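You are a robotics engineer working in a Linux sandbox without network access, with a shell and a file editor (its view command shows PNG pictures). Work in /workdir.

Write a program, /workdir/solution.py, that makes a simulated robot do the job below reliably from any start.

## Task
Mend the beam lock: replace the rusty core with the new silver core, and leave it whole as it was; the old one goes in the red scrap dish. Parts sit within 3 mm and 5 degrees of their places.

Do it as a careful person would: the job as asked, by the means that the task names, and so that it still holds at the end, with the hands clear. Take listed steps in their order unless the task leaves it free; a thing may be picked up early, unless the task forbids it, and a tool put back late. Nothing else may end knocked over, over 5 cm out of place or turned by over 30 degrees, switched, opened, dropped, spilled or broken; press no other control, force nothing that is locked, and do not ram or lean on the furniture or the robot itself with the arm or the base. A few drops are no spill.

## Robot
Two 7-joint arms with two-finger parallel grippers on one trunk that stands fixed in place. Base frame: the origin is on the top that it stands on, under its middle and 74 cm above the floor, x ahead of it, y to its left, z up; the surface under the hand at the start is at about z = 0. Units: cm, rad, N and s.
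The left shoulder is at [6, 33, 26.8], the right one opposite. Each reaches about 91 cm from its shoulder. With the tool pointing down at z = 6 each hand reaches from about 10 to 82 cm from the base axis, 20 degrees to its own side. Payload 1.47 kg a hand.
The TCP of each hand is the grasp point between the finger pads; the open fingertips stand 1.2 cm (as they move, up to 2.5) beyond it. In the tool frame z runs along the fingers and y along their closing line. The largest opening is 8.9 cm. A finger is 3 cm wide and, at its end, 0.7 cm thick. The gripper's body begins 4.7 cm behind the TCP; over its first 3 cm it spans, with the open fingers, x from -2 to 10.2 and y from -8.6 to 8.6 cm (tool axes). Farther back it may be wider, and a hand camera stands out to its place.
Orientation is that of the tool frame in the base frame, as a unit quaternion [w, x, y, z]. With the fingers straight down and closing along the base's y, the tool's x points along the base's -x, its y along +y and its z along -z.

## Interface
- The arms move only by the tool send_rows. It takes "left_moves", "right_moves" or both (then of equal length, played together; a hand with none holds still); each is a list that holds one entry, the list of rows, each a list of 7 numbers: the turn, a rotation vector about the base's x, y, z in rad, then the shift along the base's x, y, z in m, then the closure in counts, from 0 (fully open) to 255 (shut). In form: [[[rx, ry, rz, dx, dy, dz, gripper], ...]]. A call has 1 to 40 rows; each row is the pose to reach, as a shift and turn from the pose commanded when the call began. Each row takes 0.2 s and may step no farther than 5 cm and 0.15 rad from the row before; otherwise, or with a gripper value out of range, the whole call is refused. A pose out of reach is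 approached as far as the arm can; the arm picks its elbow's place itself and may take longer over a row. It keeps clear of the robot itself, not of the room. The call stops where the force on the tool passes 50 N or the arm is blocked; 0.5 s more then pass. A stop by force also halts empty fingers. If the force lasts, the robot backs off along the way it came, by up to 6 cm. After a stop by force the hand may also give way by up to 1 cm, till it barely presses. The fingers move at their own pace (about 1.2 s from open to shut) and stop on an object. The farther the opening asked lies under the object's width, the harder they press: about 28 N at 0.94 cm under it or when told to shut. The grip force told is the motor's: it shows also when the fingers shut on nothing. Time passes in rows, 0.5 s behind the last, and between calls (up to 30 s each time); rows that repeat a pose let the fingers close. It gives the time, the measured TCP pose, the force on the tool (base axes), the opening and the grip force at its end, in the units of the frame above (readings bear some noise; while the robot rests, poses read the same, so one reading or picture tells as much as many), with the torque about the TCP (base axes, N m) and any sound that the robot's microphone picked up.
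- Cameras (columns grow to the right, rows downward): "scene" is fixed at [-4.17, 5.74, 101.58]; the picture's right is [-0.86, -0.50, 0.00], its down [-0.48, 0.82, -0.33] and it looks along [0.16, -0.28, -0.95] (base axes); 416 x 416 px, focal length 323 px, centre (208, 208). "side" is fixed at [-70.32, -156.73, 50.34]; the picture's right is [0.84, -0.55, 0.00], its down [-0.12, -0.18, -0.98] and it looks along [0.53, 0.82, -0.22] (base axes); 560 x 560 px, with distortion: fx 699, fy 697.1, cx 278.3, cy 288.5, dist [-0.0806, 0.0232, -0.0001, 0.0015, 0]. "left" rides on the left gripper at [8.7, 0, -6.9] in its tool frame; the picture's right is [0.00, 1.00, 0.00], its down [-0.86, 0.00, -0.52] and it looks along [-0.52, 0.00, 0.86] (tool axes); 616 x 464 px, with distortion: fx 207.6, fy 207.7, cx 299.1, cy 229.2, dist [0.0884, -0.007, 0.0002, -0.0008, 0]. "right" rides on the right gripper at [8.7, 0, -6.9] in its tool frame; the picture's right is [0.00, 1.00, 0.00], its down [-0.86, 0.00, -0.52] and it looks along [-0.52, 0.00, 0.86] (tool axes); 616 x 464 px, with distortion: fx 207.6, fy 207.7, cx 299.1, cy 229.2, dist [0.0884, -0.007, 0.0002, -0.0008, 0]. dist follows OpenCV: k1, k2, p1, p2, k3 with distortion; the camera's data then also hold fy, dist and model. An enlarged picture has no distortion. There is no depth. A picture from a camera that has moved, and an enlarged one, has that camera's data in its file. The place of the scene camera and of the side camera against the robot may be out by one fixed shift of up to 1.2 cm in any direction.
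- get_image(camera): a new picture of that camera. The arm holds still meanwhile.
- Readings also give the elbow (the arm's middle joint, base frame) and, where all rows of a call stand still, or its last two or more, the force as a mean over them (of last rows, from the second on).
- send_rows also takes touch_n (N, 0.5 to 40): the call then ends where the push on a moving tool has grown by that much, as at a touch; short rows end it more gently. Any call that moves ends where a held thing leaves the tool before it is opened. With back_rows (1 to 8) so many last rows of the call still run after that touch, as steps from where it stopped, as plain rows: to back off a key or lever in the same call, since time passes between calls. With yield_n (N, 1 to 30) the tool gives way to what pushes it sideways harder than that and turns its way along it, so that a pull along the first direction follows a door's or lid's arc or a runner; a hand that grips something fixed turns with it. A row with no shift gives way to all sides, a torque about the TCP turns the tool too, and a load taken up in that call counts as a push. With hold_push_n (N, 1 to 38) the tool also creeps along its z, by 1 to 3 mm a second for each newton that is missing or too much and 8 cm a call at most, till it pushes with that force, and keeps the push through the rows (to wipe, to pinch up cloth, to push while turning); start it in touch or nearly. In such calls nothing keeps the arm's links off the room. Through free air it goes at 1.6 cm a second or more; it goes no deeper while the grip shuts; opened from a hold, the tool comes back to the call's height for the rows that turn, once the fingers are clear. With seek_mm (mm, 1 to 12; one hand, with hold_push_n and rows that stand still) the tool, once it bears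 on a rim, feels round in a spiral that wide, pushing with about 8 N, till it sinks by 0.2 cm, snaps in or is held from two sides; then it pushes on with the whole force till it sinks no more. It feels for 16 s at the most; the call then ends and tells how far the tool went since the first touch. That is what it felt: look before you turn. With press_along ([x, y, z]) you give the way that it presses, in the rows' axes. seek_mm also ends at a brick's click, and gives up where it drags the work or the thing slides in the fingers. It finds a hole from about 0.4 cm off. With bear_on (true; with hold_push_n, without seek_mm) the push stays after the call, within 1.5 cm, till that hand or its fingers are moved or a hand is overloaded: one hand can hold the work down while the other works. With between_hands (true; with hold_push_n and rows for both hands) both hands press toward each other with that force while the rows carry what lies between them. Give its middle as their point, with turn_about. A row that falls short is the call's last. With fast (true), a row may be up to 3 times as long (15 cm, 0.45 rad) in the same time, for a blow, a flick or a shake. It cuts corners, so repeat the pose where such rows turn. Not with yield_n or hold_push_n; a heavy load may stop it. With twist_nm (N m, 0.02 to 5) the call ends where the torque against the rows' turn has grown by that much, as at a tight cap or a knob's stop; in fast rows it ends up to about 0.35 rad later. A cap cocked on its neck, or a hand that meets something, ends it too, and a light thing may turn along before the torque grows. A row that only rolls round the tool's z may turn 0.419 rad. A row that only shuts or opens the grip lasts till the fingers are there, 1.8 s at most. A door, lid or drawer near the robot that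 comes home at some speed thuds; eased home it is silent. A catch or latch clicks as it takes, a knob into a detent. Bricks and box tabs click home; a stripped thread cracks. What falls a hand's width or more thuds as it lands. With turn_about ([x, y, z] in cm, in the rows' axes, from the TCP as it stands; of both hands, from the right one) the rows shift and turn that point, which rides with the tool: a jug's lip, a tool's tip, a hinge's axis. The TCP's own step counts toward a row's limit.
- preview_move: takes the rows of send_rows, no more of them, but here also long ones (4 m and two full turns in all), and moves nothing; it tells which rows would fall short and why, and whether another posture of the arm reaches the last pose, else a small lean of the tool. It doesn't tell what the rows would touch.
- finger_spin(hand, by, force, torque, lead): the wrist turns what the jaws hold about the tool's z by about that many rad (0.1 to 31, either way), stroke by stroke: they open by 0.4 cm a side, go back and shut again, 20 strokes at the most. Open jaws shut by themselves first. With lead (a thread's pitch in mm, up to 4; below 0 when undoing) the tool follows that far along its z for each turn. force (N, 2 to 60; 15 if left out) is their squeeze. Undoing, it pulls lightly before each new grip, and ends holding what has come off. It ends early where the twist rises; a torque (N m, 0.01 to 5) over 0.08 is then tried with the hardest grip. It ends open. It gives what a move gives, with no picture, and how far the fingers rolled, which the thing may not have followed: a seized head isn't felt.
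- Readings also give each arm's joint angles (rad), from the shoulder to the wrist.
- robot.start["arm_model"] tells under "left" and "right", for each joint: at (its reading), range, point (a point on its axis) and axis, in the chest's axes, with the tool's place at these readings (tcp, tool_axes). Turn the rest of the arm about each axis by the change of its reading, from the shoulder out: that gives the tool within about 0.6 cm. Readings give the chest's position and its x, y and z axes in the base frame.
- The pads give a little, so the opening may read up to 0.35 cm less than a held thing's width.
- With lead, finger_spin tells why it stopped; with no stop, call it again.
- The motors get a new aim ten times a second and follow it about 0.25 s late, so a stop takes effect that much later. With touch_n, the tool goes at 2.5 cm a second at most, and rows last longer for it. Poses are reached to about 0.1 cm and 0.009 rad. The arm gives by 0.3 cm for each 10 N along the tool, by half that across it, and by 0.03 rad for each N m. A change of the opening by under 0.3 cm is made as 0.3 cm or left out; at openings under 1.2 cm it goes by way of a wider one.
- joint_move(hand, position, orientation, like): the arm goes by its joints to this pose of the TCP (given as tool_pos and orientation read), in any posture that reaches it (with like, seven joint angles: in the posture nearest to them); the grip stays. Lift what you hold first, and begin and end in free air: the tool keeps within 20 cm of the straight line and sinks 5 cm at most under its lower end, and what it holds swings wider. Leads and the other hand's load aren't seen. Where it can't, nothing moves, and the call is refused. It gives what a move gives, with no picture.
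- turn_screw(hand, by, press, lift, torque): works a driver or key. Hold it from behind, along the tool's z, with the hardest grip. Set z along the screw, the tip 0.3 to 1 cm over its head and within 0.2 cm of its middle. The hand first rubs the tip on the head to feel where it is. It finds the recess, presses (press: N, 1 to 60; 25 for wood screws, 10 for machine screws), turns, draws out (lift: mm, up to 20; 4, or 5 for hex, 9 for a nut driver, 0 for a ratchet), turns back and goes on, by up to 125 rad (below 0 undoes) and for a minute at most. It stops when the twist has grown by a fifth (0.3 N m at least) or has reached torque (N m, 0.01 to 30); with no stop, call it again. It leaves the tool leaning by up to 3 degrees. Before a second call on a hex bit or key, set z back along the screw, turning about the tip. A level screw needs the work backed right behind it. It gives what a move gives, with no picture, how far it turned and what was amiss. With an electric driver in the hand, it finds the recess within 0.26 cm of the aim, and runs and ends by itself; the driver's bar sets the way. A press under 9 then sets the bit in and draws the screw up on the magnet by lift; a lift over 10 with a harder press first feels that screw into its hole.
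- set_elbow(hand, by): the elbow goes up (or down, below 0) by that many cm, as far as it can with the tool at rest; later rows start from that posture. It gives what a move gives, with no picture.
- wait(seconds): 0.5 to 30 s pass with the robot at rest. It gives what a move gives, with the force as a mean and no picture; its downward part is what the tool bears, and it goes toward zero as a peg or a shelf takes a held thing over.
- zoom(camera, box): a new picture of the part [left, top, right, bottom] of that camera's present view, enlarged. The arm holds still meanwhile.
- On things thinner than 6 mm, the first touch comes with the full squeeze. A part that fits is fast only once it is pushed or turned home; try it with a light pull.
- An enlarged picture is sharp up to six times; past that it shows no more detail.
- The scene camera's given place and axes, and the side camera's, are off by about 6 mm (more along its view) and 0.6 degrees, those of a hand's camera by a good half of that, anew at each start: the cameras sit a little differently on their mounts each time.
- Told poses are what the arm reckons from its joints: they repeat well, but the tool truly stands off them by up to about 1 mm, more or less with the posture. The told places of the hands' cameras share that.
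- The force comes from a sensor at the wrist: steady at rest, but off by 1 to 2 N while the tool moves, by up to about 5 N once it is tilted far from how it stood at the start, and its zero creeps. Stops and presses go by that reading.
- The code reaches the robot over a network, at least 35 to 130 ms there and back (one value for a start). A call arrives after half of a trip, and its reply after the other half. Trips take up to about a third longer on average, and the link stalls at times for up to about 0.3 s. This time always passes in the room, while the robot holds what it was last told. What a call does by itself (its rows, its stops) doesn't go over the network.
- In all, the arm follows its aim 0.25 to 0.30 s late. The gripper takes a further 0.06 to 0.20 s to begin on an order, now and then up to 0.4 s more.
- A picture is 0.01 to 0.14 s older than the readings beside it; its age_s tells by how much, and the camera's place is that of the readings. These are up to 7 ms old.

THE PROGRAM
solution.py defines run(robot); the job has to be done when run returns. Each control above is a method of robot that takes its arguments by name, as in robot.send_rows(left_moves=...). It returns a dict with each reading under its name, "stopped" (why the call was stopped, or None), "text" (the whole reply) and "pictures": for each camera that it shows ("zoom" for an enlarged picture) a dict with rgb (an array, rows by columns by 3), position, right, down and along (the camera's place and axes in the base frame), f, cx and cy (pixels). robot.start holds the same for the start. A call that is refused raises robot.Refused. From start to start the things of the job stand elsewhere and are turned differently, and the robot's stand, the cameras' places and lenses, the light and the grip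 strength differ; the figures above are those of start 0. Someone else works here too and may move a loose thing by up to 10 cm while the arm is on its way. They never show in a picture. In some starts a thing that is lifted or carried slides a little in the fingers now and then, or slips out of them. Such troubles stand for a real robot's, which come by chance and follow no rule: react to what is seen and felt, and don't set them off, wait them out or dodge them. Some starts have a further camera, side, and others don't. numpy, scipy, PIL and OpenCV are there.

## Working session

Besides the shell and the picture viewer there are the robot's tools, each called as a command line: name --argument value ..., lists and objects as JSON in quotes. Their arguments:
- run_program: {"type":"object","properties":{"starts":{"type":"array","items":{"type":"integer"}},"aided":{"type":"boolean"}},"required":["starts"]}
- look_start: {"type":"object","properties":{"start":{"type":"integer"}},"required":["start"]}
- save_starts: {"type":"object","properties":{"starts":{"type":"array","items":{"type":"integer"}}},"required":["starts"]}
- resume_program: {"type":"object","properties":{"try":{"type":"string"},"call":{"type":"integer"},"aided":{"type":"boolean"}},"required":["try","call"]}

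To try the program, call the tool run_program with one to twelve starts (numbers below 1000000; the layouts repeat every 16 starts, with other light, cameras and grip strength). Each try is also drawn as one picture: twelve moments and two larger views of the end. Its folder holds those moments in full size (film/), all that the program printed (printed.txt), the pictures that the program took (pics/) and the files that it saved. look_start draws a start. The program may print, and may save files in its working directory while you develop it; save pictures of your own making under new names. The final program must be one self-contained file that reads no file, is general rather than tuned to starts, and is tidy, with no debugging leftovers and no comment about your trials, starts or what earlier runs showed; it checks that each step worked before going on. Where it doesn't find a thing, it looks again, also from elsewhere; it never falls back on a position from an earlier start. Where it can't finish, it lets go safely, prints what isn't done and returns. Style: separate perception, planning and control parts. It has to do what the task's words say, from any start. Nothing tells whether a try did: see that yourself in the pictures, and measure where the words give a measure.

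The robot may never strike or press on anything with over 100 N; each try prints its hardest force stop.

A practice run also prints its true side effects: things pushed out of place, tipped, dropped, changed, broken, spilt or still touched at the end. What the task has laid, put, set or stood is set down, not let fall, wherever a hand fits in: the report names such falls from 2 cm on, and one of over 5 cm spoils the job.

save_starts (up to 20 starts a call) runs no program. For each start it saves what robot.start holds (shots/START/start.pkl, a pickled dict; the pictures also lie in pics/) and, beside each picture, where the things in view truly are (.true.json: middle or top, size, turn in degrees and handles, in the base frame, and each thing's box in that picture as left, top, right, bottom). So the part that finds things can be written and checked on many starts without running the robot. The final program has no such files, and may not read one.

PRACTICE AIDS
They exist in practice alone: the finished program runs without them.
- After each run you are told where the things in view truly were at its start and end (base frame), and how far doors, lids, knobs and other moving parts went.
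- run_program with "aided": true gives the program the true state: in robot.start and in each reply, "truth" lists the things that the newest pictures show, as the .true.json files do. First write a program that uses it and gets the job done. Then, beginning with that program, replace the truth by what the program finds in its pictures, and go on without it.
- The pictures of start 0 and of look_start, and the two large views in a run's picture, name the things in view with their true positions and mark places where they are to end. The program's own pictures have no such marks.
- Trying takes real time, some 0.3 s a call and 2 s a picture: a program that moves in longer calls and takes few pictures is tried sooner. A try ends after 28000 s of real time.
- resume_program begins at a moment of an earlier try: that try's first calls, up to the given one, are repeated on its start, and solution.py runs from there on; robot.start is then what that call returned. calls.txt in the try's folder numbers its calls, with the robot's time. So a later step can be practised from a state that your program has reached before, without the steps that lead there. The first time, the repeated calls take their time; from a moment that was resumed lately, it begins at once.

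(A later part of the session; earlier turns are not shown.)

```bash
cd /workdir; cat src/e_job.py
```

```text
# =============================================================================
# The job
# =============================================================================

class Job:
    MOST_MISHAPS = 14
    SURVEY_HEIGHT = 37.0
    SURVEY_PLACES = [(25, -12), (25, 12), (25, -42), (25, 42), (30, -27), (30, 27), (30, 0)]

    # Where to try for a hole, along the tool's x and y; along x the camera is less sure of the part's place.
    POKES = 0.14 * np.array([[0, 0], [1, 0], [-1, 0], [0, 1], [0, -1], [2, 0], [-2, 0], [1, 1], [-1, -1],
                             [1, -1], [-1, 1], [3, 0], [-3, 0], [0, 2], [0, -2]])
    LEANS = (0.09, -0.09, 0.18, -0.18)

    def __init__(self, robot):
        self.scene = Scene()
        self.room = Room(self.scene)
        self.planner = Planner(robot.start, self.room)
        self.eyes = Eyes(robot, self.scene)
        self.rig = Rig(robot, self.planner)
        self.hands = self.rig.hands
        self.mishaps = 0        # in the present step

    def steps(self):
        scene = self.scene
        return [("find the lock, the stand, the dish and the new core", self.survey),
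                ("take the key out", lambda: self.park(scene.key)),
                ("take the ring pin out", lambda: self.park(scene.pin)),
                ("take the plate off", lambda: self.park(scene.plate)),
                ("put the rusty core in the scrap dish", self.scrap),
                ("fit the new core", lambda: self.fit(scene.new_core)),
                ("fit the plate", lambda: self.fit(scene.plate)),
                ("fit the ring pin", lambda: self.fit(scene.pin)),
                ("fit the key", lambda: self.fit(scene.key)),
                ("take the hands away", self.withdraw)]

    def do(self):
        """Does the steps in their order. Gives the names of those that aren't done, and why."""
        steps = self.steps()
        for k, (name, step) in enumerate(steps):
            log(name)
            try:
                self.attempt(step)
            except (Failure, self.rig.robot.Refused) as trouble:
                self.give_up()
                return [name for name, _ in steps[k:]], trouble
        return [], None

    def give_up(self):
        """Sets down what the hands hold and takes them away, as far as that can be done."""
        for step in [functools.partial(self.let_go, hand) for hand in self.hands.values()] + [self.withdraw]:
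            with contextlib.suppress(Failure, self.rig.robot.Refused):
                self.attempt(step)

    def attempt(self, step):
        """Does a step. After a mishap it begins anew, from where things then are."""
        self.planner.dead_ends.clear()
        self.planner.misses.clear()
        for self.mishaps in itertools.count():
            try:
                return step()
            except Failure as trouble:
                log('  TROUBLE', trouble)
                if self.mishaps == self.MOST_MISHAPS:
                    raise

    # ---- looking

    def survey(self):
        scene = self.scene
        for hand in self.hands.values():
            self.room.widen(hand.arm.balls(hand.joints, hand.opening)[0], 5)
            if hand.pose.pos[2] < self.SURVEY_HEIGHT:
                hand.slide((self.SURVEY_HEIGHT - hand.pose.pos[2]) * UP, 3)
        fixtures = [scene.lock, scene.leaflet, scene.stand, scene.dish]
        for place in self.SURVEY_PLACES:
            x, y = place + self.planner.random.normal(0, 3, 2) * bool(self.mishaps)
            missing = [thing for thing in fixtures if thing.pose is None]
            hand = self.hands["left" if place[1] > 0 else "right"]
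            if hand.side not in self.eyes.mounts or (missing and y + 15 < self.room.high[1]):
                hand.travel([Pose([x, y, self.SURVEY_HEIGHT], DOWN)])
                if hand.side not in self.eyes.mounts:
                    self.calibrate(hand)
                for thing in missing:
                    if self.eyes.discover(hand, thing, np.array([x, y, 0]), 28) and thing is scene.lock:
                        self.room.widen(thing.pose.pos, 60)
        for thing in fixtures:
            if thing.pose is None:
                raise Failure(f"the {thing.name} isn't seen")
        self.find(scene.new_core, scene.stand.pose.pos)

    def calibrate(self, hand):
        """Shows a camera its own fingers, against another background if the first won't do."""
        level = hand.aim
        for lean in (0, 0.35):
            hand.move(level.turned(Y, lean))
            sights = []
            for opening in (7.5, 4.5, 1.5):
                hand.set_opening(opening)
                sights += self.eyes.finger_sights(hand)
            hand.set_opening(7.5)
            hand.move(level)
            if self.eyes.calibrate(hand.side, sights):
                return
        raise Failure(f"the {hand.side} camera doesn't make out its fingers")

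    def look_down(self, point, height):
        """Takes a camera over a point; one on a hand that holds something is used as it is. Gives that hand."""
        for left in (2, 1, 0):
            hand, tool = self.planner.lookout(point, height, [hand for hand in self.hands.values() if hand.part]
                                              or self.hands.values())
            if not hand.part:
                hand.set_opening(7.5)
            with contextlib.suppress(NoWay if left else ()):
                hand.travel([tool])
                return hand

    def find(self, thing, near):
        """Looks for a thing around a point, then all over the table."""
        middle = self.scene.lock.pose.pos[1]
        elsewhere = sorted((np.array([x, middle + aside, 0]) for x in (22, 42) for aside in (0, -24, 24, -46, 46)),
                           key=lambda point: np.linalg.norm(point - near))
        for k, point in enumerate([near, near] + elsewhere):
            aside = self.planner.random.normal(0, 4, 3) if k else 0     # so that no search repeats an earlier one
            if self.sight(self.look_down(point + aside, 35 if k else 26), thing, point, 17 if k else 12):
                return
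        raise Failure(f"the {thing.name} isn't seen")

    def sight(self, hand, thing, point, radius):
        """Looks for a thing within a radius of a point, and from near at what may be it. Tells whether it is there."""
        if not isinstance(thing, Part):
            return self.eyes.discover(hand, thing, point * [1, 1, 0], radius)
        suspects = self.eyes.suspects(hand, thing, point * [1, 1, 0], radius)
        if suspects and suspects[0][1] > Eyes.CERTAIN and self.scene.lies_free(thing, suspects[0][0]):
            thing.put(suspects[0][0])
            return True
        for _ in range(2):
            if not suspects or suspects[0][1] < Eyes.LIKELY:
                break
            spot = suspects[0][0](thing.spot)
            here = [pose for pose, _ in suspects if np.linalg.norm((pose(thing.spot) - spot)[:2]) < 3]
            if self.examine(thing, here[:3]):
                return True
            suspects = [entry for entry in suspects if entry[0] not in here]
        return False

    def examine(self, part, guesses):
        """Looks from two sides at a place where a part may lie. Tells whether it does."""
        middle = guesses[0]([0, 0, part.length / 2])
        hand = self.look_down(middle, max(middle[2] + 13, 17))
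        views = [self.eyes.view(hand, middle, 1.5 * part.size, [part])]
        hand.travel([max((hand.aim.turned(UP, turn) for turn in (-1.5, 1.5)), key=lambda tool: self.planner.ease(hand, [tool]))])
        views.append(self.eyes.view(hand, middle, 1.5 * part.size, [part]))
        return self.eyes.resolve(hand, views, part, guesses)

    def recover(self, part):
        """Finds a part that has gone missing: in a socket near where it last was, or lying about."""
        for socket in filter(None, (part.home, part.berth)):
            seat = socket.base.pose @ socket.seats[0]
            if np.linalg.norm((seat.pos - part.trace)[:2]) < 3:
                hand = self.look_down(seat.pos, 19)
                self.eyes.locate(hand, socket.base)
                if (self.eyes.measure_seat(hand, part, socket, socket.seats[0], Eyes.SURE)
                        or self.examine(part, [seat.shifted(socket.depth / 2 * UP)])):
                    return
        self.find(part, part.trace)

    def check(self, hand, thing, at=None):
        """Measures a thing from near. If it isn't there, finds it and has the step begin anew."""
        if not self.eyes.locate(hand, thing, at):
            if isinstance(thing, Part):
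                thing.lose()
            else:
                self.find(thing, thing.pose.pos)
            raise Failure(f"the {thing.name} is not where it was")

    # ---- the steps

    def park(self, part):
        """Takes a part off the lock and puts it in its hole in the stand, or on the table."""
        if part.pose is None:
            self.recover(part)
        if part.base is self.scene.stand or (part.base is None and part.pose.pos[2] < 2):
            return
        seats = [part.berth.base.pose @ seat for seat in part.berth.seats] if part.berth else []
        seats = [seat for seat in seats if self.planner.reaches(part, seat)]
        hand = self.fetch(part, seats, False)
        if seats and hand.hold is Hold.HEAD:
            self.insert(hand, part.berth)
        else:
            self.lay_aside(hand)

    def scrap(self):
        part, dish = self.scene.old_core, self.scene.dish

        def in_dish():
            return np.all(np.abs(dish.pose.local(part.pose(part.spot))) < [6.3, 4.8, 3.5])

        if part.pose is None:
            self.recover(part)
        if part.base is None and in_dish() and not (part.fallen and self.mishaps < self.MOST_MISHAPS / 2):
            return
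        places = [Pose([x, y, 0.4], spin(UP, yaw)) for x, y in ((0, 0), (-2, -1), (2, 1), (2, -1), (-2, 1))
                  for yaw in np.arange(4) * np.pi / 2]
        hand = self.fetch(part, [dish.pose @ place for place in places[:4]], False)
        tools = [Pose(place.pos + 5 * UP, place.rot @ hand.slant) for place in places]
        tool = tools[self.carry(hand, [dish.pose @ tool for tool in tools], 8)]
        self.check(hand, dish)
        self.set_down(hand, dish.pose @ tool, 0.4)
        self.check(self.look_down(dish.pose.pos, 19), dish)
        if not in_dish():
            raise Failure(f"the {part.name} lies beside the dish")

    def fit(self, part):
        socket = part.home
        hand = self.fetch(part, [socket.base.pose @ seat for seat in socket.seats], True)
        self.insert(hand, socket)

    def withdraw(self):
        for hand in self.hands.values():
            hand.rest()

    def let_go(self, hand):
        if hand.part:
            self.lay_aside(hand)

    # ---- taking

    def fetch(self, part, targets, by_its_head):
        """Gets a part into a hand; where it can't be taken as it is needed, lays it elsewhere first. Gives that hand."""
        for _ in range(12):
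            if part.pose is None:
                self.recover(part)
            elif part.base in self.hands.values():
                if part.base.hold is Hold.HEAD or not by_its_head:
                    return part.base
                if part.base.hold is Hold.END:
                    self.hand_over(part)
                else:
                    self.lay_aside(part.base)
            elif grip := part.upright and self.planner.top_grip(part, targets):
                self.take(part, *grip)
            elif part.base:
                raise Failure(f"no hand reaches the {part.name}")
            else:
                self.pick_up(part, by_its_head)
        raise Failure(f"the {part.name} can't be taken as it is needed")

    def take(self, part, side, grip, later):
        """Takes an upright part by its head, and draws it out."""
        hand, base = self.hands[side], part.base
        hand.set_opening(part.width + (1.5 if base else SPARE_OPENING))
        hand.travel(approach(self.planner.tool_at(part, grip)), later)
        if base is self.scene.stand:
            self.check(hand, base, part.local(2 * UP))
            self.confirm(hand, part, part.berth)
        else:
            self.check(hand, base or part)
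        self.close_on(hand, part, self.planner.tool_at(part, grip), Hold.HEAD)
        self.rig.sounds = ""
        zero = hand.force
        hand.move(hand.aim @ Pose([0, 0, -1.2]), 0.15)
        log('  pulled', part.name, hand.side, hand.force - zero, self.rig.sounds)
        hand.slide((HOVER - 1.2) * UP)
        if base is self.scene.stand:
            self.eyes.measure_hold(hand, sure_of_height=True)

    def pick_up(self, part, to_hand_over):
        """Takes a part that lies about, or shoves it out of a spot that is too tight for that."""
        plan = self.planner.loose_grip(part, to_hand_over)
        if plan.rank < -0.9:
            plan = max(plan, self.planner.shove(part), key=lambda plan: plan.rank)
        if not plan.side:
            raise Failure(f"no hand gets at the {part.name}")
        hand, before = self.hands[plan.side], part.pose
        hand.set_opening(max(plan.opening, 2.2))
        hand.travel(plan.poses)
        self.check(hand, part)
        distance, angle = before.gap(part.pose)
        if distance > 0.8 or angle > 0.25:      # then the plan is made anew
            return
        moved = Pose(part.middle, spin(UP, rotvec(part.pose.rot @ before.rot.T)[2])) @ Pose(-before([0, 0, part.length / 2]))
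        tools = [moved @ pose for pose in plan.poses[1:]]
        log('  pick', plan.side, round(plan.rank, 2), (tools[0].pos - part.middle)[:2], 'skew', tools[0].rot[:, 1] @ part.pose.rot[:, 2], 'lean', tools[0].rot[2, 2], plan.opening, plan.hold)
        hand.set_opening(plan.opening)
        if plan.hold:
            self.close_on(hand, part, tools[0], plan.hold)
            hand.slide(HOVER * UP)
        else:
            self.shove(hand, part, *tools)

    def shove(self, hand, part, begin, end):
        self.planner.misses.append(begin)
        hand.settle(begin.shifted(3 * UP))
        if hand.move(begin, 0.25, touch_n=5):
            hand.move(end, 0.3, touch_n=6)
        log('   shoved', hand.pose.pos - begin.pos, hand.pose.pos - end.pos)
        hand.move(hand.pose.shifted(HOVER * UP))
        part.lose()

    def close_on(self, hand, part, tool, hold):
        opening = hand.opening
        if hold is Hold.BODY:
            least, most = part.thinnest - 0.1, opening - 0.3
        else:
            width = part.stem_width(tool.rot[:, 1]) if hold is Hold.END else part.width
            least, most = 0.86 * width - 0.06, 1.14 * width + 0.06
        hand.settle(tool @ Pose([0, 0, -3]))
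        thin = hold is not Hold.HEAD and part.width < 1      # then the fingertips feel for the ground
        hand.move(tool.shifted(-0.35 * thin * UP), 0.3, touch_n=5)
        log('   closing', hand.pose.pos - tool.pos, hand.stopped)
        if hand.stopped and hand.pose.pos[2] < tool.pos[2] + 0.3:
            hand.move(hand.pose.shifted(0.04 * UP))
        if hand.stopped or not hand.grasp(part, hold, least, most):
            hand.set_opening(opening)
            hand.move(tool @ Pose([0, 0, -HOVER]))
            self.planner.misses.append(tool)
            if not part.base:
                self.check(hand, part)
            raise Failure(f"the fingers missed the {part.name}")
        log('   width', hand.opening)

    def hand_over(self, part):
        """The hand that holds a part by its end holds it out, and the other takes it by its head."""
        giver = part.base
        taker, opening = giver.other, part.width + 1.3
        giver.travel([self.planner.offer(giver)])
        taker.set_opening(opening)
        tool = self.planner.head_grip(part, giver.pose)
        taker.travel([tool @ Pose([0, 0, -5]), tool], beside_other=True)
        if not self.eyes.measure_offer(taker, part):
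            raise Failure(f"the {part.name} isn't seen in the {giver.side} hand")
        tool = self.planner.head_grip(part, giver.pose, tool)
        taker.settle(tool @ Pose([0, 0, -2.5]))
        if not (taker.move(tool, 0.3, touch_n=6) and taker.grasp(part, Hold.HEAD, part.width - 0.15, part.width + 0.15)):
            taker.set_opening(opening)
            taker.move(tool @ Pose([0, 0, -5]))
            raise Failure(f"the {taker.side} hand missed the {part.name}")
        log('  both', giver.force, taker.force)
        giver.release(giver.width + 1.5)
        giver.move(giver.aim @ Pose([0, 0, -7]))
        taker.move(taker.aim @ Pose([0, 0, -2]))
        self.eyes.measure_hold(taker, sure_of_height=True)

    # ---- putting

    def carry(self, hand, tools, height):
        """Takes the held part to a height over one of some poses, the first ones rather than the last. Gives its index.

        If the arm gets to none, the part is laid aside, where the other hand can take it."""
        for _ in range(3):
            best = np.argmax([self.planner.ease(hand, approach(tool)) - 0.1 * np.linalg.norm(tool.pos - tools[0].pos)
                              for tool in tools])
            with contextlib.suppress(NoWay):
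                hand.travel(approach(tools[best], height))
                return best
        part = hand.part
        self.lay_aside(hand)
        raise Failure(f"the {hand.side} arm can't take the {part.name} to its place")

    def lay_aside(self, hand):
        """Sets the held part down on a bare spot of the table."""
        part = hand.part
        tool = self.planner.bare_spot(hand, part.size)
        hand.travel(approach(tool, 9))
        patch = plumb(tool, (tool @ part.local)([0, 0, part.length / 2])).shifted(-tool.pos[2] * UP)
        if not self.eyes.is_bare(hand, patch, [0.8 * part.size, 3.2]):
            self.room.fixed.append(box(patch.pos, [2, 2, 2]))
            raise Failure("the spot on the table is taken")
        self.set_down(hand, tool, 0)

    def set_down(self, hand, tool, ground):
        """Lowers the held part at a pose of the tool until it touches the ground, lets go and sees where it lies."""
        part = hand.part
        tips = [[x, 0, fingertip(hand.opening)] for x in (-1.3, 1.3)]
        lowest = tool(np.vstack([part.local(part.shape.points), tips]))[:, 2].min()
        tool = tool.shifted((ground - lowest) * UP)
        if hand.move(tool.shifted(1.8 * UP), 0.5, touch_n=5):
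            hand.move(tool.shifted(-1.0 * UP), 0.1, touch_n=4)
        log('  set down', part.name, hand.pose.pos - tool.pos)
        if hand.pose.pos[2] > tool.pos[2] + 1.6:
            hand.move(tool.shifted(HOVER * UP))
            raise Failure(f"something is in the way of the {part.name}")
        hand.move(hand.pose.shifted(0.03 * UP))
        hand.release(hand.width + 1.2)
        hand.slide((HOVER + 3) * UP)
        hand.set_opening(7.5)
        part.lose()
        if not self.sight(hand, part, part.trace, 5):
            raise Failure(f"the {part.name} isn't seen where it was set down")

    def insert(self, hand, socket):
        """Puts the held part into a socket, and sees that it sits there."""
        part, base = hand.part, socket.base
        seat = socket.seats[self.carry(hand, [base.pose @ seat @ part.local.inverse() for seat in socket.seats],
                                       socket.depth + 4.5)]
        self.check(hand, base, seat(socket.depth * UP))
        if not self.eyes.measure_hold(hand, sure_of_height=False):
            self.eyes.measure_hold(hand, sure_of_height=True)
        zero, self.rig.sounds = hand.force, ""
        floor = self.enter(hand, base.pose @ seat, socket.depth).pos[2] - 0.7
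        snaps = socket is part.home
        if snaps:
            hand.press(18, zero, floor)
        if part.round and not self.rig.snapped:
            self.find_keyway(hand, zero, floor)
        hand.release(part.width + 1.3)
        part.put(seat, base)
        hand.aim = hand.pose
        hand.slide(3.4 * UP)
        if snaps and not self.rig.snapped:
            self.press_home(hand, part)
        hand.move(plumb(hand.aim, hand.aim.pos).shifted(3 * UP))
        hand.set_opening(part.width + 2)
        self.check(hand, base, seat(socket.depth * UP))
        self.confirm(hand, part, socket)
        if snaps:
            distance, angle = seat.gap(part.local)
            log('  seated', distance, angle, self.rig.sounds)
            if not self.rig.snapped or distance > 0.4 or angle > 0.15:
                raise Failure(f"the {part.name} isn't home")
            part.put(seat, base)

    def confirm(self, hand, part, socket):
        seat = min(socket.seats, key=lambda seat: seat.gap(part.local)[1])
        if not self.eyes.measure_seat(hand, part, socket, seat, Eyes.LIKELY):
            part.lose()
            raise Failure(f"the {part.name} isn't in the {socket.base.name}")

    def enter(self, hand, seat, depth):
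        """Lowers the held part into a hole. Gives the tool's pose at the seat.

        Where the part meets the rim, it is tried around there; where it jams part way, at other leans."""
        part, pokes, gauged, jammed = hand.part, [(aside, 0) for aside in self.POKES], False, False
        while pokes:
            aside, lean = pokes.pop(0)
            tool = seat @ Pose(part.local.pos, spin(Y, lean) @ part.local.rot).inverse() @ Pose([*aside, 0])
            hand.settle(tool.shifted((depth + (0.5 if gauged else 1.0)) * UP), 0.05)
            touched = hand.feel_down(tool.pos[2] - 0.8)
            short = hand.pose.pos[2] - tool.pos[2]
            log('  insert', part.name, len(pokes), aside, lean, short, self.rig.sounds)
            if touched and short < depth / 2:
                return tool
            hand.slide((depth + 0.8 - min(short, depth)) * UP, 0.3)
            if not touched:
                break
            if not jammed and short < depth - 0.5:
                pokes, jammed = [(aside, lean) for lean in self.LEANS] + pokes, True
            elif not gauged and short > depth - 0.2:    # the rim tells how far the part sticks out of the fingers
                part.local = part.local.shifted(min(short - depth, 1) * UP)
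                hand.slide(3 * UP)
                self.eyes.measure_hold(hand, sure_of_height=True)
                pokes, gauged, jammed = [(aside, 0) for aside in self.POKES], True, False
        hand.slide(4 * UP)
        hand.hold = Hold.BODY       # it is to be set down and taken anew
        raise Failure(f"the {part.name} doesn't find its hole")

    def find_keyway(self, hand, zero, floor):
        """Turns a core to and fro under a light push until its lugs catch in their slots, then pushes again."""
        first, axis = hand.pose.shifted(-0.15 * UP), Pose(hand.part.pose.pos)
        for angles in (np.arange(0, 0.2, 0.02), np.arange(0.18, -0.2, -0.02), np.arange(-0.18, 0.01, 0.02)):
            if not hand.play([nudged(first, axis, [0, 0, 0, 0, 0, angle]) for angle in angles], twist_nm=0.1):
                hand.move(nudged(hand.aim, axis, [0, 0, 0, 0, 0, 2 * (angles[0] - angles[1])]))
                break
        log('   twisted', rotvec(hand.pose.rot @ first.rot.T), hand.pose.pos - first.pos)
        hand.press(18, zero, floor)

    def press_home(self, hand, part):
        """Presses on top of a part with the fingertips; on the plate, to either side of the core."""
        opening = 1.6 if part is self.scene.plate else 0
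        top = part.pose((part.length + fingertip(opening)) * UP)
        top = plumb(Pose(top, hand.aim.rot), top)
        hand.set_opening(opening)
        hand.settle(top.shifted(1.5 * UP))
        zero = hand.force
        if hand.feel_down(top.pos[2] - 0.6):
            hand.press(38, zero, top.pos[2] - 0.6)
        hand.move(top.shifted(3 * UP))


def run(robot):
    undone, trouble = Job(robot).do()
    if undone:
        print(f"Stopped because {trouble}. Not done: {'; '.join(undone)}.")
    else:
        print("The new core is in the lock, the lock is whole again, and the rusty core is in the scrap dish.")
```

```bash
cd /workdir; cat src/a_head.py src/c_plan.py
```

```text
"""Replaces the rusty core of the beam lock with the new silver one.

Parts: geometry, perception, planning, control, and the job that joins them.
Lengths are in cm, angles in rad unless a name says degrees, forces in N.
"""
import contextlib
import enum
import functools
import itertools
from dataclasses import dataclass, replace

import cv2
import numpy as np
from scipy.spatial import ConvexHull
from scipy.spatial.distance import cdist
from scipy.spatial.transform import Rotation

# =============================================================================
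# Geometry
# =============================================================================

X, Y, UP = np.eye(3)
DOWN = np.diag([-1.0, 1.0, -1.0])       # the tool with its fingers straight down
SIDES = ("left", "right")
FULL_OPENING = 8.88


class Failure(Exception):
    """A step that could not be done."""


def other_side(side):
    return SIDES[1 - SIDES.index(side)]


def unit(v):
    return np.asarray(v, float) / np.linalg.norm(v, axis=-1, keepdims=True)


def spin(axis, angle):
    """Rotation matrices about one axis, for one angle or for many."""
    return Rotation.from_rotvec(np.multiply.outer(angle, axis)).as_matrix()


def rotvec(rot):
    return Rotation.from_matrix(rot).as_rotvec()


class Pose:
    """A frame: its origin and its axes (the columns of rot)."""

    def __init__(self, pos=(0, 0, 0), rot=np.eye(3)):
        self.pos, self.rot = np.array(pos, float), np.array(rot, float)

    @staticmethod
    def level(x, y, z, yaw):
        return Pose([x, y, z], spin(UP, yaw))

    @property
    def yaw(self):
        return np.arctan2(self.rot[1, 0], self.rot[0, 0])

    def __call__(self, points):
        return np.asarray(points, float) @ self.rot.T + self.pos

    def __matmul__(self, other):
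        return Pose(self(other.pos), self.rot @ other.rot)

    def inverse(self):
        return Pose(-self.pos @ self.rot, self.rot.T)

    def local(self, points):
        return (np.asarray(points, float) - self.pos) @ self.rot

    def shifted(self, by):
        return Pose(self.pos + by, self.rot)

    def turned(self, axis, angle):
        """This frame, turned about one of its own axes."""
        return Pose(self.pos, self.rot @ spin(axis, angle))

    def gap(self, other):
        """Distance and angle to another frame."""
        return np.linalg.norm(self.pos - other.pos), np.linalg.norm(rotvec(self.rot.T @ other.rot))


def fingertip(opening):
    """How far the fingertips stand beyond the TCP at an opening."""
    return np.sqrt(5.5 ** 2 - (opening / 2 - 0.8935) ** 2) - 2.969


# =============================================================================
# Planning
# =============================================================================

# The arm stretched upward, from its shoulder: a point on each joint's axis, and the TCP.
JOINT_POINTS = np.array([[0, 0, 0], [0, 0, 0], [0, 0, 0], [5.25, 0, 29.3],
                         [-2.5, 0, 63.55], [-2.5, 0, 63.55], [-10.1, 0, 73.25]])
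STRETCHED_TOOL = Pose([-10.1, 0, 88.23], np.diag([-1.0, -1.0, 1.0]))

# Balls that cover the stretched right arm (the left is its mirror image): link, x, y, z, radius.
ARM_BALLS = np.array(
    [[0, 0, 0, z, 5.2] for z in (-24, -20, -16, -12)]
    + [[1, 0, -0.5, -8, 5.2], [1, 0, -1, -4, 5.2], [1, 0, -1.5, 0, 5.4], [1, 0, 3, 0, 5.2]]
    + [[2, 0, 8, 0, 5.4], [2, 0, 8.3, 5, 5.2], [2, 0, 8.3, 10, 5.4], [2, 0, 3, 10, 5.2], [2, 0, -0.5, 10, 5.2],
       [2, 0, 0, 15, 5]]
    + [[3, 0, 0, 20, 5], [3, 2.5, 1.5, 25, 5], [3, 5.25, 3, 29.3, 5], [3, 5.25, -2, 29.3, 5]]
    + [[4, 5.25, -6.5, 29.3, 5], [4, 1.5, -7, 34, 4.6], [4, -2.5, -6.5, 38.5, 4.8], [4, -2.5, -0.5, 38.5, 4.8],
       [4, -2.5, 0, 43, 4.6]]
    + [[5, -2.5, 0, 48, 4.5], [5, -2.5, -3.5, 53, 3.6], [5, -2.5, -6, 58, 3.4], [5, -2.5, -5.5, 63.55, 4]]
    + [[6, -2.5, 1.5, 63.55, 4.4], [6, -6.3, 0.5, 64, 4.4], [6, -10.1, 0, 64.5, 4.4], [6, -10.1, 0, 68.5, 4.2]])

# Balls that cover the gripper's body and its camera, in the tool frame: x, y, z, radius.
HAND_BALLS = np.array([[0, 0, -15.5, 4.2], [0, 0, -12, 4.2], [0, -1.5, -9, 3.6], [0, 1.5, -9, 3.6],
                       [5, 0, -10, 2.6], [8.5, -1.6, -7.7, 2.3], [8.5, 1.6, -7.7, 2.3]])


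def finger_balls(opening):
    """Balls that cover the two fingers and their links, in the tool frame."""
    half, tip = opening / 2, fingertip(opening)
    one = [[0, 3.2 + 0.35 * half, -6, 2.0], [0, 1.9 + 0.85 * half, tip - 5.2, 1.9], [0, half + 0.6, tip - 3, 1.5]]
    one += [[x, half + 0.35, tip - 0.6, 0.6] for x in (-1, 0, 1)]
    return np.vstack([one, np.multiply(one, [1, -1, 1, 1])])


class Hold(enum.Enum):
    """How a part sits in a hand."""
    HEAD = "ready to be fitted"
    END = "so that the other hand can take it by its head"
    BODY = "only good for moving it"


@dataclass
class Plan:
    """A way to take a lying part, or to shove it."""
    rank: float = -np.inf       # about 0 for a plain grip
    poses: list = ()            # of the tool, from above the part on
    opening: float = 0
    hold: Hold = None           # None for a shove
    side: str = None


SPARE_OPENING = 1.0
HOVER = 6.0


def crowding(room):
    """How much a small gap around the gripper, or an overlap, lowers the rank of a pose."""
    return min(room - 0.2, 0) + 5 * min(room, 0)


def approach(tool, height=HOVER):
    return [tool.shifted(height * UP), tool]


def plumb(tool, over):
    """The pose of the tool nearest to a given one that points straight down, over a point."""
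    return Pose([over[0], over[1], tool.pos[2]], spin(UP, (tool @ Pose(rot=DOWN)).yaw) @ DOWN)


def arch(begin, end, turn, bow, rise):
    """Poses in short steps from one to another: up, across with a turn and a bow away from the robot, and down."""
    top = max(begin.pos[2], end.pos[2]) + rise
    first, last = (np.r_[pose.pos[:2], top] for pose in (begin, end))

    def shares(length, angle=0.0):
        return np.linspace(0, 1, 1 + int(np.ceil(max(length / 2.5, angle / 0.13))))[1:]

    return ([begin] + [begin.shifted(share * (first - begin.pos)) for share in shares(top - begin.pos[2])]
            + [Pose(first + share * (last - first) + bow * np.sin(np.pi * share) * X, spin(turn, share) @ begin.rot)
               for share in shares(np.linalg.norm(last - first) + 2 * bow, np.linalg.norm(turn))]
            + [end.shifted((1 - share) * (last - end.pos)) for share in shares(top - end.pos[2])])


class Kinematics:
    """Forward and inverse kinematics of one arm."""

    def __init__(self, start, side):
        model = start["arm_model"][side]
        self.shoulder = np.add(start["chest position"], model["point"][0])
        self.sense = np.sign(model["axis"][0][2])
        self.axes = [Y if k % 2 else UP * self.sense for k in range(7)]
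        self.low, self.high = np.array(model["range"]).T

    def frames(self, joints):
        """How each link has moved from the stretched arm, for many postures: turns and shifts."""
        joints = np.atleast_2d(joints)
        turns, shifts = [np.tile(np.eye(3), (len(joints), 1, 1))], [np.tile(self.shoulder, (len(joints), 1))]
        for axis, point, angle in zip(self.axes, JOINT_POINTS, joints.T):
            turn = turns[-1] @ spin(axis, angle)
            shifts.append(shifts[-1] + turns[-1] @ point - turn @ point)
            turns.append(turn)
        return np.stack(turns, 1), np.stack(shifts, 1)

    def tool(self, joints):
        turns, shifts = self.frames(joints)
        return Pose(shifts[0, 7], turns[0, 7]) @ STRETCHED_TOOL

    def balls(self, joints, opening, load=None):
        """Centres (posture, ball, xyz), radii and links of the balls that cover the arm."""
        hand = np.vstack([HAND_BALLS, finger_balls(opening), np.reshape([] if load is None else load, (-1, 4))])
        links = np.r_[ARM_BALLS[:, 0], np.full(len(hand), 7)].astype(int)
        points = np.vstack([ARM_BALLS[:, 1:4] * [1, self.sense, 1], STRETCHED_TOOL(hand[:, :3])])
        turns, shifts = self.frames(joints)
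        centres = np.einsum("nbij,bj->nbi", turns[:, links], points) + shifts[:, links]
        return centres, np.r_[ARM_BALLS[:, 4], hand[:, 3]], links

    def postures(self, pose, step=0.05):
        """All postures within the joints' ranges that reach a pose, sampled over the last joint."""
        q7 = np.arange(self.low[6], self.high[6], step)
        link6 = pose.rot @ STRETCHED_TOOL.rot.T @ spin(self.axes[6], -q7)
        reach = pose.pos + link6 @ (JOINT_POINTS[5] - STRETCHED_TOOL.pos) - self.shoulder
        upper, fore = JOINT_POINTS[3], JOINT_POINTS[5] - JOINT_POINTS[3]
        cosine = ((reach ** 2).sum(1) - upper @ upper - fore @ fore) / (2 * np.linalg.norm(upper) * np.linalg.norm(fore))
        keep = np.abs(cosine) < 1
        if not keep.any():
            return np.zeros((0, 7))
        q7, link6, along = q7[keep], link6[keep], unit(reach[keep])
        q4 = np.arccos(cosine[keep]) + np.arctan2(upper[0], upper[2]) - np.arctan2(fore[0], fore[2])
        bend = spin(Y, q4)
        own_along = unit(upper + bend @ fore)
        own_across = np.cross(Y, own_along)
        # The elbow swings about the line to the wrist until the forearm is square to joint 6.
        axis6 = link6[:, :, 1]
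        lean = (axis6 * along).sum(1)
        first = axis6 - lean[:, None] * along
        size = np.linalg.norm(first, axis=1) + 1e-9
        first /= size[:, None]
        cosine = -lean * (bend[:, :, 2] * own_along).sum(1) / (size * (bend[:, :, 2] * own_across).sum(1))
        sine = np.sqrt(np.maximum(1 - cosine ** 2, 0))
        found = []
        for swing, flip in itertools.product((1, -1), (1, -1)):
            across = cosine[:, None] * first + swing * sine[:, None] * np.cross(along, first)
            link3 = (np.stack([along, across, np.cross(along, across)], 2)
                     @ np.stack([own_along, own_across, np.cross(own_along, own_across)], 1))
            wrist = np.swapaxes(link3 @ bend, 1, 2) @ link6
            joints = np.c_[self.sense * np.arctan2(flip * link3[:, 1, 2], flip * link3[:, 0, 2]),
                           flip * np.arccos(np.clip(link3[:, 2, 2], -1, 1)),
                           self.sense * np.arctan2(flip * link3[:, 2, 1], -flip * link3[:, 2, 0]), q4,
                           self.sense * np.arctan2(-wrist[:, 0, 1], wrist[:, 1, 1]),
                           np.arctan2(-wrist[:, 2, 0], wrist[:, 2, 2]), q7]
            found.append(joints[(np.abs(cosine) <= 1) & (self.slack(joints) > 0)])
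        return np.vstack(found)

    def slack(self, joints):
        """The least distance of any joint from an end of its range."""
        return np.minimum(joints - self.low, self.high - joints).min(-1)

    def follow(self, joints, pose):
        """Where many postures end when they go to a pose with the least joint motion.

        Also gives how freely each can move there (the Jacobian's least singular value)."""
        joints = np.array(joints, float)
        for _ in range(40):
            turns, shifts = self.frames(joints)
            tcp = turns[:, 7] @ STRETCHED_TOOL.pos + shifts[:, 7]
            left = np.c_[pose.pos - tcp, 25 * rotvec(pose.rot @ np.swapaxes(turns[:, 7] @ STRETCHED_TOOL.rot, 1, 2))]
            axes = np.einsum("nkij,kj->nki", turns[:, :7], np.array(self.axes))
            points = np.einsum("nkij,kj->nki", turns[:, :7], JOINT_POINTS) + shifts[:, :7]
            rates = np.concatenate([np.cross(axes, tcp[:, None] - points), 25 * axes], 2)
            square = np.swapaxes(rates, 1, 2) @ rates
            size = np.linalg.norm(left, axis=1)
            if np.percentile(size, 90) < 0.01:
                break
            left *= np.minimum(1, 2.5 / (size + 1e-9))[:, None]
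            joints += (rates @ np.linalg.solve(square + 0.3 * np.eye(6), left[..., None]))[..., 0]
        freedom = np.sqrt(np.maximum(np.linalg.eigvalsh(square)[:, 0], 0))
        return joints, np.where(size < 0.1, freedom, 0)


class Room:
    """The space that the arms may use, and the boxes in it that they keep clear of."""

    def __init__(self, scene):
        self.scene = scene
        self.low, self.high = np.array([-35.0, -70.0, 0.0]), np.array([68.0, 49.0, 88.0])
        self.fixed = [box([-2, 0, 6], [9.5, 3.5, 6]),       # the camera mast and its foot
                      box([0, 0, 45], [2.2, 2.2, 45], Pose([0, 0, 10], spin(Y, -0.245)))]

    def widen(self, points, by):
        """Takes the space to either side of some points as free of walls."""
        sideways = np.reshape(points, (-1, 3))[:, 1]
        self.low[1], self.high[1] = min(self.low[1], sideways.min() - by), max(self.high[1], sideways.max() + by)

    def to_things(self, points, parts=True, but=None):
        """How far each point is from the nearest box."""
        boxes = self.fixed + [(thing.pose @ frame, half) for thing in self.scene.standing(but)
                              if parts or not isinstance(thing, Part) for frame, half in thing.boxes]
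        if self.scene.leaflet.pose is None:
            boxes.append(box([50, 0, 14], [20, 100, 14]))    # what hasn't been seen yet
        least = np.inf
        for frame, half in boxes:
            out = np.abs(frame.local(points)) - half
            least = np.minimum(least, np.linalg.norm(np.maximum(out, 0), axis=-1) + np.minimum(out.max(-1), 0))
        return least

    def to_bounds(self, points):
        """How far each point is from the bounds, along each axis."""
        return np.minimum(points - self.low, self.high - points)

    def distance(self, points, parts):
        """How far each point is from the bounds and from the nearest box."""
        return np.minimum(self.to_bounds(points).min(-1), self.to_things(points, parts))


class Planner:
    """Chooses postures, and joint paths between them."""

    # Raised and pointing ahead, with the shoulder's bulge turned away from the work.
    REST = np.array([2.4, 0.35, -2.4, 1.75, 0.0, 1.55, 0.0])
    TRUNK_MARGIN = 1.5      # the robot keeps its hands this far from its columns and shoulders
    MEETINGS = np.array([[28, 0, 15], [28, 0, 22], [30, 0, 30], [36, 0, 36]])

    def __init__(self, start, room):
        self.arms = {side: Kinematics(start, side) for side in SIDES}
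        self.room = room
        self.random = np.random.default_rng(0)
        self.dead_ends = []     # (side, pose) that an arm has failed to get to
        self.misses = []        # poses at which the fingers have failed to get hold of a part

    def clearance(self, side, joints, opening, other=None, load=None):
        """The least gap of each posture to the room, to the arm itself and to the other arm.

        Without a load (balls in the tool frame) the fingers are at work and may touch things."""
        arm = self.arms[side]
        centres, radii, links = arm.balls(joints, opening, load)
        other_joints, other_opening = other or (self.REST, 0.0)
        theirs, their_radii, their_links = self.arms[other_side(side)].balls(other_joints, other_opening)
        their_radii = their_radii + self.TRUNK_MARGIN * (their_links <= 2)
< truncated lines 330-402 >
                # An end may be tighter than the way has to be; the margin grows with the distance from it.
                margin = np.min([gaps[k] - 0.3 + 0.15 * np.linalg.norm(places - places[k], axis=1) for k in (0, -1)], 0)
                if np.all(gaps > np.minimum(margin, 2.0)):
                    yield way, postures[-1]

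    def path(self, side, begin, end, opening, other, load):
        """Postures from begin to end with clear straight stretches between them."""
        arm = self.arms[side]
        at_ends = self.clearance(side, np.array([begin, end]), opening, other, load)

        def clear(a, b):
            joints = np.linspace(a, b, 2 + int(np.abs(b - a).max() / 0.04))
            margin = np.min([np.minimum(gap - 0.4 + 6 * np.linalg.norm(joints - posture, axis=1), 3.0)
                             for gap, posture in zip(at_ends, (begin, end))], 0)
            return np.all(self.clearance(side, joints, opening, other, load) > margin)

        if clear(begin, end):
            return [begin, end]
        trees = [[[begin]], [[end]]]
        for attempt in range(1500):
            spread = 0.3 + attempt / 300
            aim = begin + self.random.random() * (end - begin) + self.random.normal(0, spread, 7)
            aim = np.clip(aim, arm.low + 0.15, arm.high - 0.15)
            grown, waiting = trees[attempt % 2], trees[1 - attempt % 2]
            branch = min(grown, key=lambda way: np.linalg.norm(way[-1] - aim))
            aim = branch[-1] + (aim - branch[-1]) * min(1, 0.8 / np.linalg.norm(aim - branch[-1]))
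            if not clear(branch[-1], aim):
                continue
            grown.append(branch + [aim])
            partner = min(waiting, key=lambda way: np.linalg.norm(way[-1] - aim))
            if clear(aim, partner[-1]):
                way = grown[-1] + partner[::-1]
                return self.shorten(way[::-1] if attempt % 2 else way, clear)
        return None

    def shorten(self, way, clear):
        for _ in range(60):
            if len(way) < 3:
                break
            i, j = np.sort(self.random.choice(len(way) - 1, 2, replace=False))
            a, b = (way[k] + self.random.random() * (way[k + 1] - way[k]) for k in (i, j))
            if clear(a, b):
                way = way[:i + 1] + [a, b] + way[j + 1:]
        short, k = [way[0]], 0
        while k < len(way) - 1:
            k = next(j for j in range(len(way) - 1, k, -1) if j == k + 1 or clear(way[k], way[j]))
            short.append(way[k])
        return short

    # ---- grips and places

    def elbow_room(self, part, tool, opening):
        """The least gap between the things around a part and a gripper at it."""
        edges = gripper_shape(round(min(opening, FULL_OPENING), 1)).points
        balls = np.vstack([np.c_[edges, np.zeros(len(edges))], HAND_BALLS + [0, 0, 0, 0.5]])
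        centres = tool(balls[:, :3]) + 0.15 * UP
        return (np.minimum(self.room.to_things(centres, but=part), centres[:, 2] + 0.2) - balls[:, 3]).min()

    def openness(self, points, but=None):
        """How far each point is from the things and from the walls."""
        return np.minimum(self.room.to_things(points, but=but), self.room.to_bounds(points)[:, :2].min(1))

    def cramp(self, points):
        """How far each point lies within the zone around an arm's column where the hands are hindered."""
        return np.max([15 - np.linalg.norm((points - arm.shoulder)[..., :2], axis=-1) for arm in self.arms.values()], 0).clip(0)

    def missed(self, tool):
        """How often the fingers have failed at about this pose."""
        return sum(old.gap(tool)[0] < 1 and abs(old.rot[:, 1] @ tool.rot[:, 1]) > 0.9 for old in self.misses)

    def best_in_reach(self, plans):
        """The best of some plans with the arm that serves it best; a hard reach lowers a plan's rank."""
        best = Plan()
        for plan, side in itertools.product(sorted(plans, key=lambda plan: -plan.rank), SIDES):
            if plan.rank < best.rank:
                break
            merit = self.merit(side, plan.poses, plan.opening)
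            rank = plan.rank + 4 * min(merit - 0.25, 0) + 0.05 * (merit - 1)
            if merit > -0.15 and rank > best.rank:
                best = replace(plan, rank=rank, side=side)
        return best

    @staticmethod
    def tool_at(part, grip):
        """The tool's pose for a grip. A part that leans a little in its hole is taken from straight above."""
        tool = part.pose @ grip
        return plumb(tool, part.pose(0.8 * part.length * UP)) if part.base else tool

    def reaches(self, part, target):
        """Whether a hand can take a part by its head to a pose."""
        return any(self.merit(side, approach(target @ grip), part.width + 1.5) > 0
                   for side, grip in itertools.product(SIDES, part.grips))

    def top_grip(self, part, targets):
        """The hand and the grip that reach an upright part and go on to one of its targets best, and the poses there."""
        options, opening = [], part.width + 1.5
        for side, grip in itertools.product(SIDES, part.grips):
            poses = approach(self.tool_at(part, grip))
            if part.base is None and self.elbow_room(part, poses[-1], part.width + SPARE_OPENING) < 0:
                continue
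            joints = self.starts(side, poses, opening)[0]
            for later in [approach(target @ grip) for target in targets] + [[]]:
                there = self.merit(side, later, opening) if later else -0.5
                if len(joints) and there > -1:
                    worth = self.worth(side, joints, poses, later, opening, None).max()
                    options.append((worth + min(there, 0.4), side, grip, later))
        return max(options, key=lambda entry: entry[0])[1:] if options else None

    @staticmethod
    def loose_grips(part):
        """Ways to take a part that lies about: the tool's pose, the width, the kind of hold and the risk of a miss.

        Fingers that close askew turn the part until it lies along them."""
        points, axis = part.pose((part.outline or part.shape).points), part.pose.rot[:, 2 if part.stem else 1]
        on_end = part.round and abs(axis[2]) > 0.95
        for turn in np.arange(0, 3.1, np.pi / (8 if on_end else 16)):
            frame = Pose.level(*part.pose.pos[:2], 0, np.arctan2(axis[1], axis[0]) + turn)
            lengths, _, heights = frame.local(points).T
            middle, askew = frame.local(part.middle)[0], bool(turn and not on_end)
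            if askew:
                ways = [(middle + off, 0, 2.0, Hold.BODY) for off in np.arange(-4, 5) * 0.22]
            else:
                ways = [(along, lean, 2.0, Hold.BODY) for along in np.arange(lengths.min() - 0.2, lengths.max() + 0.7, 0.5)
                        for lean in (0, -0.45, 0.45, -0.8, 0.8)]
            if on_end and part.upside_down:
                ways += [(0, 0, part.stem - 0.2, Hold.END)]
            elif not turn and part.stem and abs(axis[2]) < 0.3:
                ways += [(part.stem - back, 0, 2.0, Hold.END) for back in (1.5, 1.8, 2.1)]
            elif not turn and not part.stem and part.upside_down:
                ways += [(along, 0, 2.0, Hold.END) for along in (-3.6, 3.6)]
            for (along, lean, depth, hold), half_turn, higher in itertools.product(ways, (0, np.pi), (0, 0.3)):
                near = heights[np.abs(lengths - along) < 1.6]
                height = max(heights.min() + 0.1, near.min() - 0.2, near.max() - depth) + higher
                tips = (frame @ Pose([along, 0, height], spin(UP, half_turn) @ DOWN).turned(Y, lean)
                        @ Pose([1.3 * np.sign(lean), 0, 0]))
                x, y, z = tips.local(points).T
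                covered, beside = y[(np.abs(x) < 1.0) & (z < -0.2)], y[(np.abs(x) < 1.8) & (z < 0.1)]
                risk = 0.9 * abs(lean) + 0.2 * higher + (0.3 + 0.3 * abs(along - middle)) * askew + 0.04 * abs(along - middle)
                if hold is Hold.END and not higher:
                    width = part.stem_width(tips.rot[:, 1])
                    yield tips @ Pose([0, 0, -fingertip(width)]), width, hold, risk
                elif hold is Hold.BODY and len(covered) and np.ptp(beside) < FULL_OPENING - 0.4:
                    width = np.ptp(beside)      # a square grip has to have the widest part between its pads
                    if askew or np.ptp(covered) > width - 0.12:
                        yield tips @ Pose([0, beside.min() + width / 2, -fingertip(width)]), width, hold, risk

    def loose_grip(self, part, to_hand_over):
        """The best way to take a lying part; if it can be, one that lets the other hand take it over."""
        best = {}
        for tool, width, hold, risk in self.loose_grips(part):
            opening = width + SPARE_OPENING
            room = self.elbow_room(part, tool, opening)
            rank = (crowding(room) - risk - 0.7 * self.missed(tool) - 0.02 * width
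                    - 0.1 * (tool.rot[:, 0] @ part.pose.rot[:, 2] > 0.5)
                    + (hold is Hold.END and room > 0.05) * (1 if to_hand_over else 0.4))
            kind = (hold, *tool.rot.round(2).flat)
            if room > -0.5 and rank > best.get(kind, Plan()).rank:
                best[kind] = Plan(rank, approach(tool), opening, hold)
        return self.best_in_reach(best.values())

    def shove(self, part):
        """The best way for shut fingers to push a part to where it has more room."""
        points, middle = part.pose((part.outline or part.shape).points[::5]), part.middle
        lowest, options = points[:, 2].min(), []
        ring = np.vstack([circle(radius, lowest + 0.5, *middle[:2]) for radius in (2, 3.5)])
        for heading, length in itertools.product(np.arange(24) * np.pi / 12, (2.5, 5)):
            frame = Pose.level(*middle[:2], lowest, heading)
            shift = length * frame.rot[:, 0]
            gain = np.subtract(*(np.clip(self.openness(ring + by, part), -0.4, 0.4).mean() - 0.1 * self.cramp(middle + by)
                                 for by in (shift, 0)))
            in_the_way = self.room.to_things(points + np.outer(np.arange(1, 6) / 5, shift)[:, None], parts=False).min()
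            if gain < 0.02 or in_the_way < -0.35 or self.room.scene.ground((middle + shift)[None], part)[0] < lowest - 1.3:
                continue
            for sideways, ahead in ((0, 0), (-0.3, 0), (0.3, 0), (0, 0.35)):
                back, some = (frame.local(points) @ [1, 0, -ahead]).min() - 0.3, []
                for quarters, aside, height in itertools.product(range(4), (0, -0.6, 0.6), (0.1, 0.5 * (middle[2] - lowest))):
                    half = (0.8, 1.5) if quarters % 2 else (1.7, 0.6)       # of the fingertips, along the way and across it
                    tips = [back - half[0], aside, height + ahead * half[0] + abs(sideways) * half[1]]
                    tool = (frame @ Pose(tips, spin(X, sideways) @ spin(Y, ahead) @ spin(UP, quarters * np.pi / 2) @ DOWN)
                            @ Pose([0, 0, -fingertip(0)]))
                    room = min(self.elbow_room(part, tool.shifted(share * shift), 0) for share in (0, 0.5, 1))
                    rank = (crowding(room) + gain + min(in_the_way, 0) + 0.1 * (quarters % 2) - 0.3 * abs(aside)
                            - abs(sideways) - ahead - 0.7 * self.missed(tool) - 0.7)
                    some.append(Plan(rank, approach(tool) + [tool.shifted(shift + 0.3 * frame.rot[:, 0])]))
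                options += sorted(some, key=lambda plan: -plan.rank)[:2]
        return self.best_in_reach(options)

    def bare_spot(self, hand, radius):
        """A pose of the tool, at the slant for setting its part down, over a spot with room for a radius around it."""
        spots = grid(60, 2) + [0, self.room.scene.lock.pose.pos[1], 0]
        spots = spots[(spots[:, 0] > 12) & (spots[:, 0] < 48)]
        lack = np.maximum(radius + 2 - self.openness(spots + 0.5 * UP), self.cramp(spots))
        cost = np.linalg.norm((spots - hand.pose.pos)[:, :2], axis=1) + 15 * lack
        options, tried = [], []
        for k in np.argsort(cost):
            if len(tried) < 12 and all(np.linalg.norm(spots[k] - old) > 5 for old in tried):
                tried.append(spots[k])
                for yaw in np.array([0, 1, -1, 2, -2, 3, -3, 4]) * np.pi / 4:
                    tool = Pose(spots[k] + 2.7 * UP, spin(UP, yaw) @ hand.slant)
                    options.append((self.ease(hand, approach(tool)) - 0.005 * cost[k] - 0.02 * abs(yaw), tool))
                    if options[-1][0] > 0.9 - 0.005 * cost[k]:
                        return tool
        return max(options, key=lambda entry: entry[0])[1]

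    def lookout(self, point, height, hands):
        """A hand and a pose of its tool from which its camera looks down on a point."""
        options = []
        for away in (0, 6, 12):
            place = np.r_[point[:2] + away * unit(np.subtract([27, 0], point[:2]) + 1e-6), height]
            for hand, yaw in itertools.product(hands, np.arange(4) * np.pi / 2):
                tool = Pose(place, spin(UP, yaw) @ DOWN)
                options.append((self.ease(hand, [tool]) - 0.03 * away - 0.01 * yaw
                                - 0.002 * np.linalg.norm(place - hand.pose.pos), hand, tool))
            if max(entry[0] for entry in options) > 0.75:
                break
        return max(options, key=lambda entry: entry[0])[1:]

    def offer(self, giver):
        """The tool's pose for holding a part out to the other hand, with both tools leaning about alike."""
        part, options = giver.part, []
        theirs = -part.local.rot[:, 2]
        apart = unit(UP - theirs)
        up = 0.3 * X * (theirs[2] < -0.8) - (UP + theirs)
        up, aside = unit(up - apart * (up @ apart)), apart * (1 if giver.side == "right" else -1)
        for k, (place, lean) in enumerate(itertools.product(self.MEETINGS, (0, -0.5, 0.5))):
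            rot = spin(Y, lean) @ np.array([np.cross(aside, up), aside, up])
            tool = Pose(place - rot @ part.local.pos, rot)
            grip = self.head_grip(part, tool)
            options.append((self.ease(giver, [tool]) + 2 * min(self.merit(
                giver.other.side, [grip @ Pose([0, 0, -5]), grip], part.width + 1.3), 0.5) - 0.02 * k, tool))
            if options[-1][0] > 1.7:
                break
        return max(options, key=lambda entry: entry[0])[1]

    @staticmethod
    def head_grip(part, giver, near=None):
        """How to take the head of a part that a tool at a pose holds out: with the camera away from that tool."""
        tools = [giver @ part.local @ grip for grip in part.grips]
        if part.round:
            away = tools[0].rot.T @ giver.rot[:, 2]
            return tools[0].turned(UP, np.arctan2(away[1], away[0]))
        if near:
            return min(tools, key=lambda tool: tool.gap(near)[1])
        return max(tools, key=lambda tool: tool.rot[:, 0] @ (X + UP + 3 * giver.rot[:, 2]))
```

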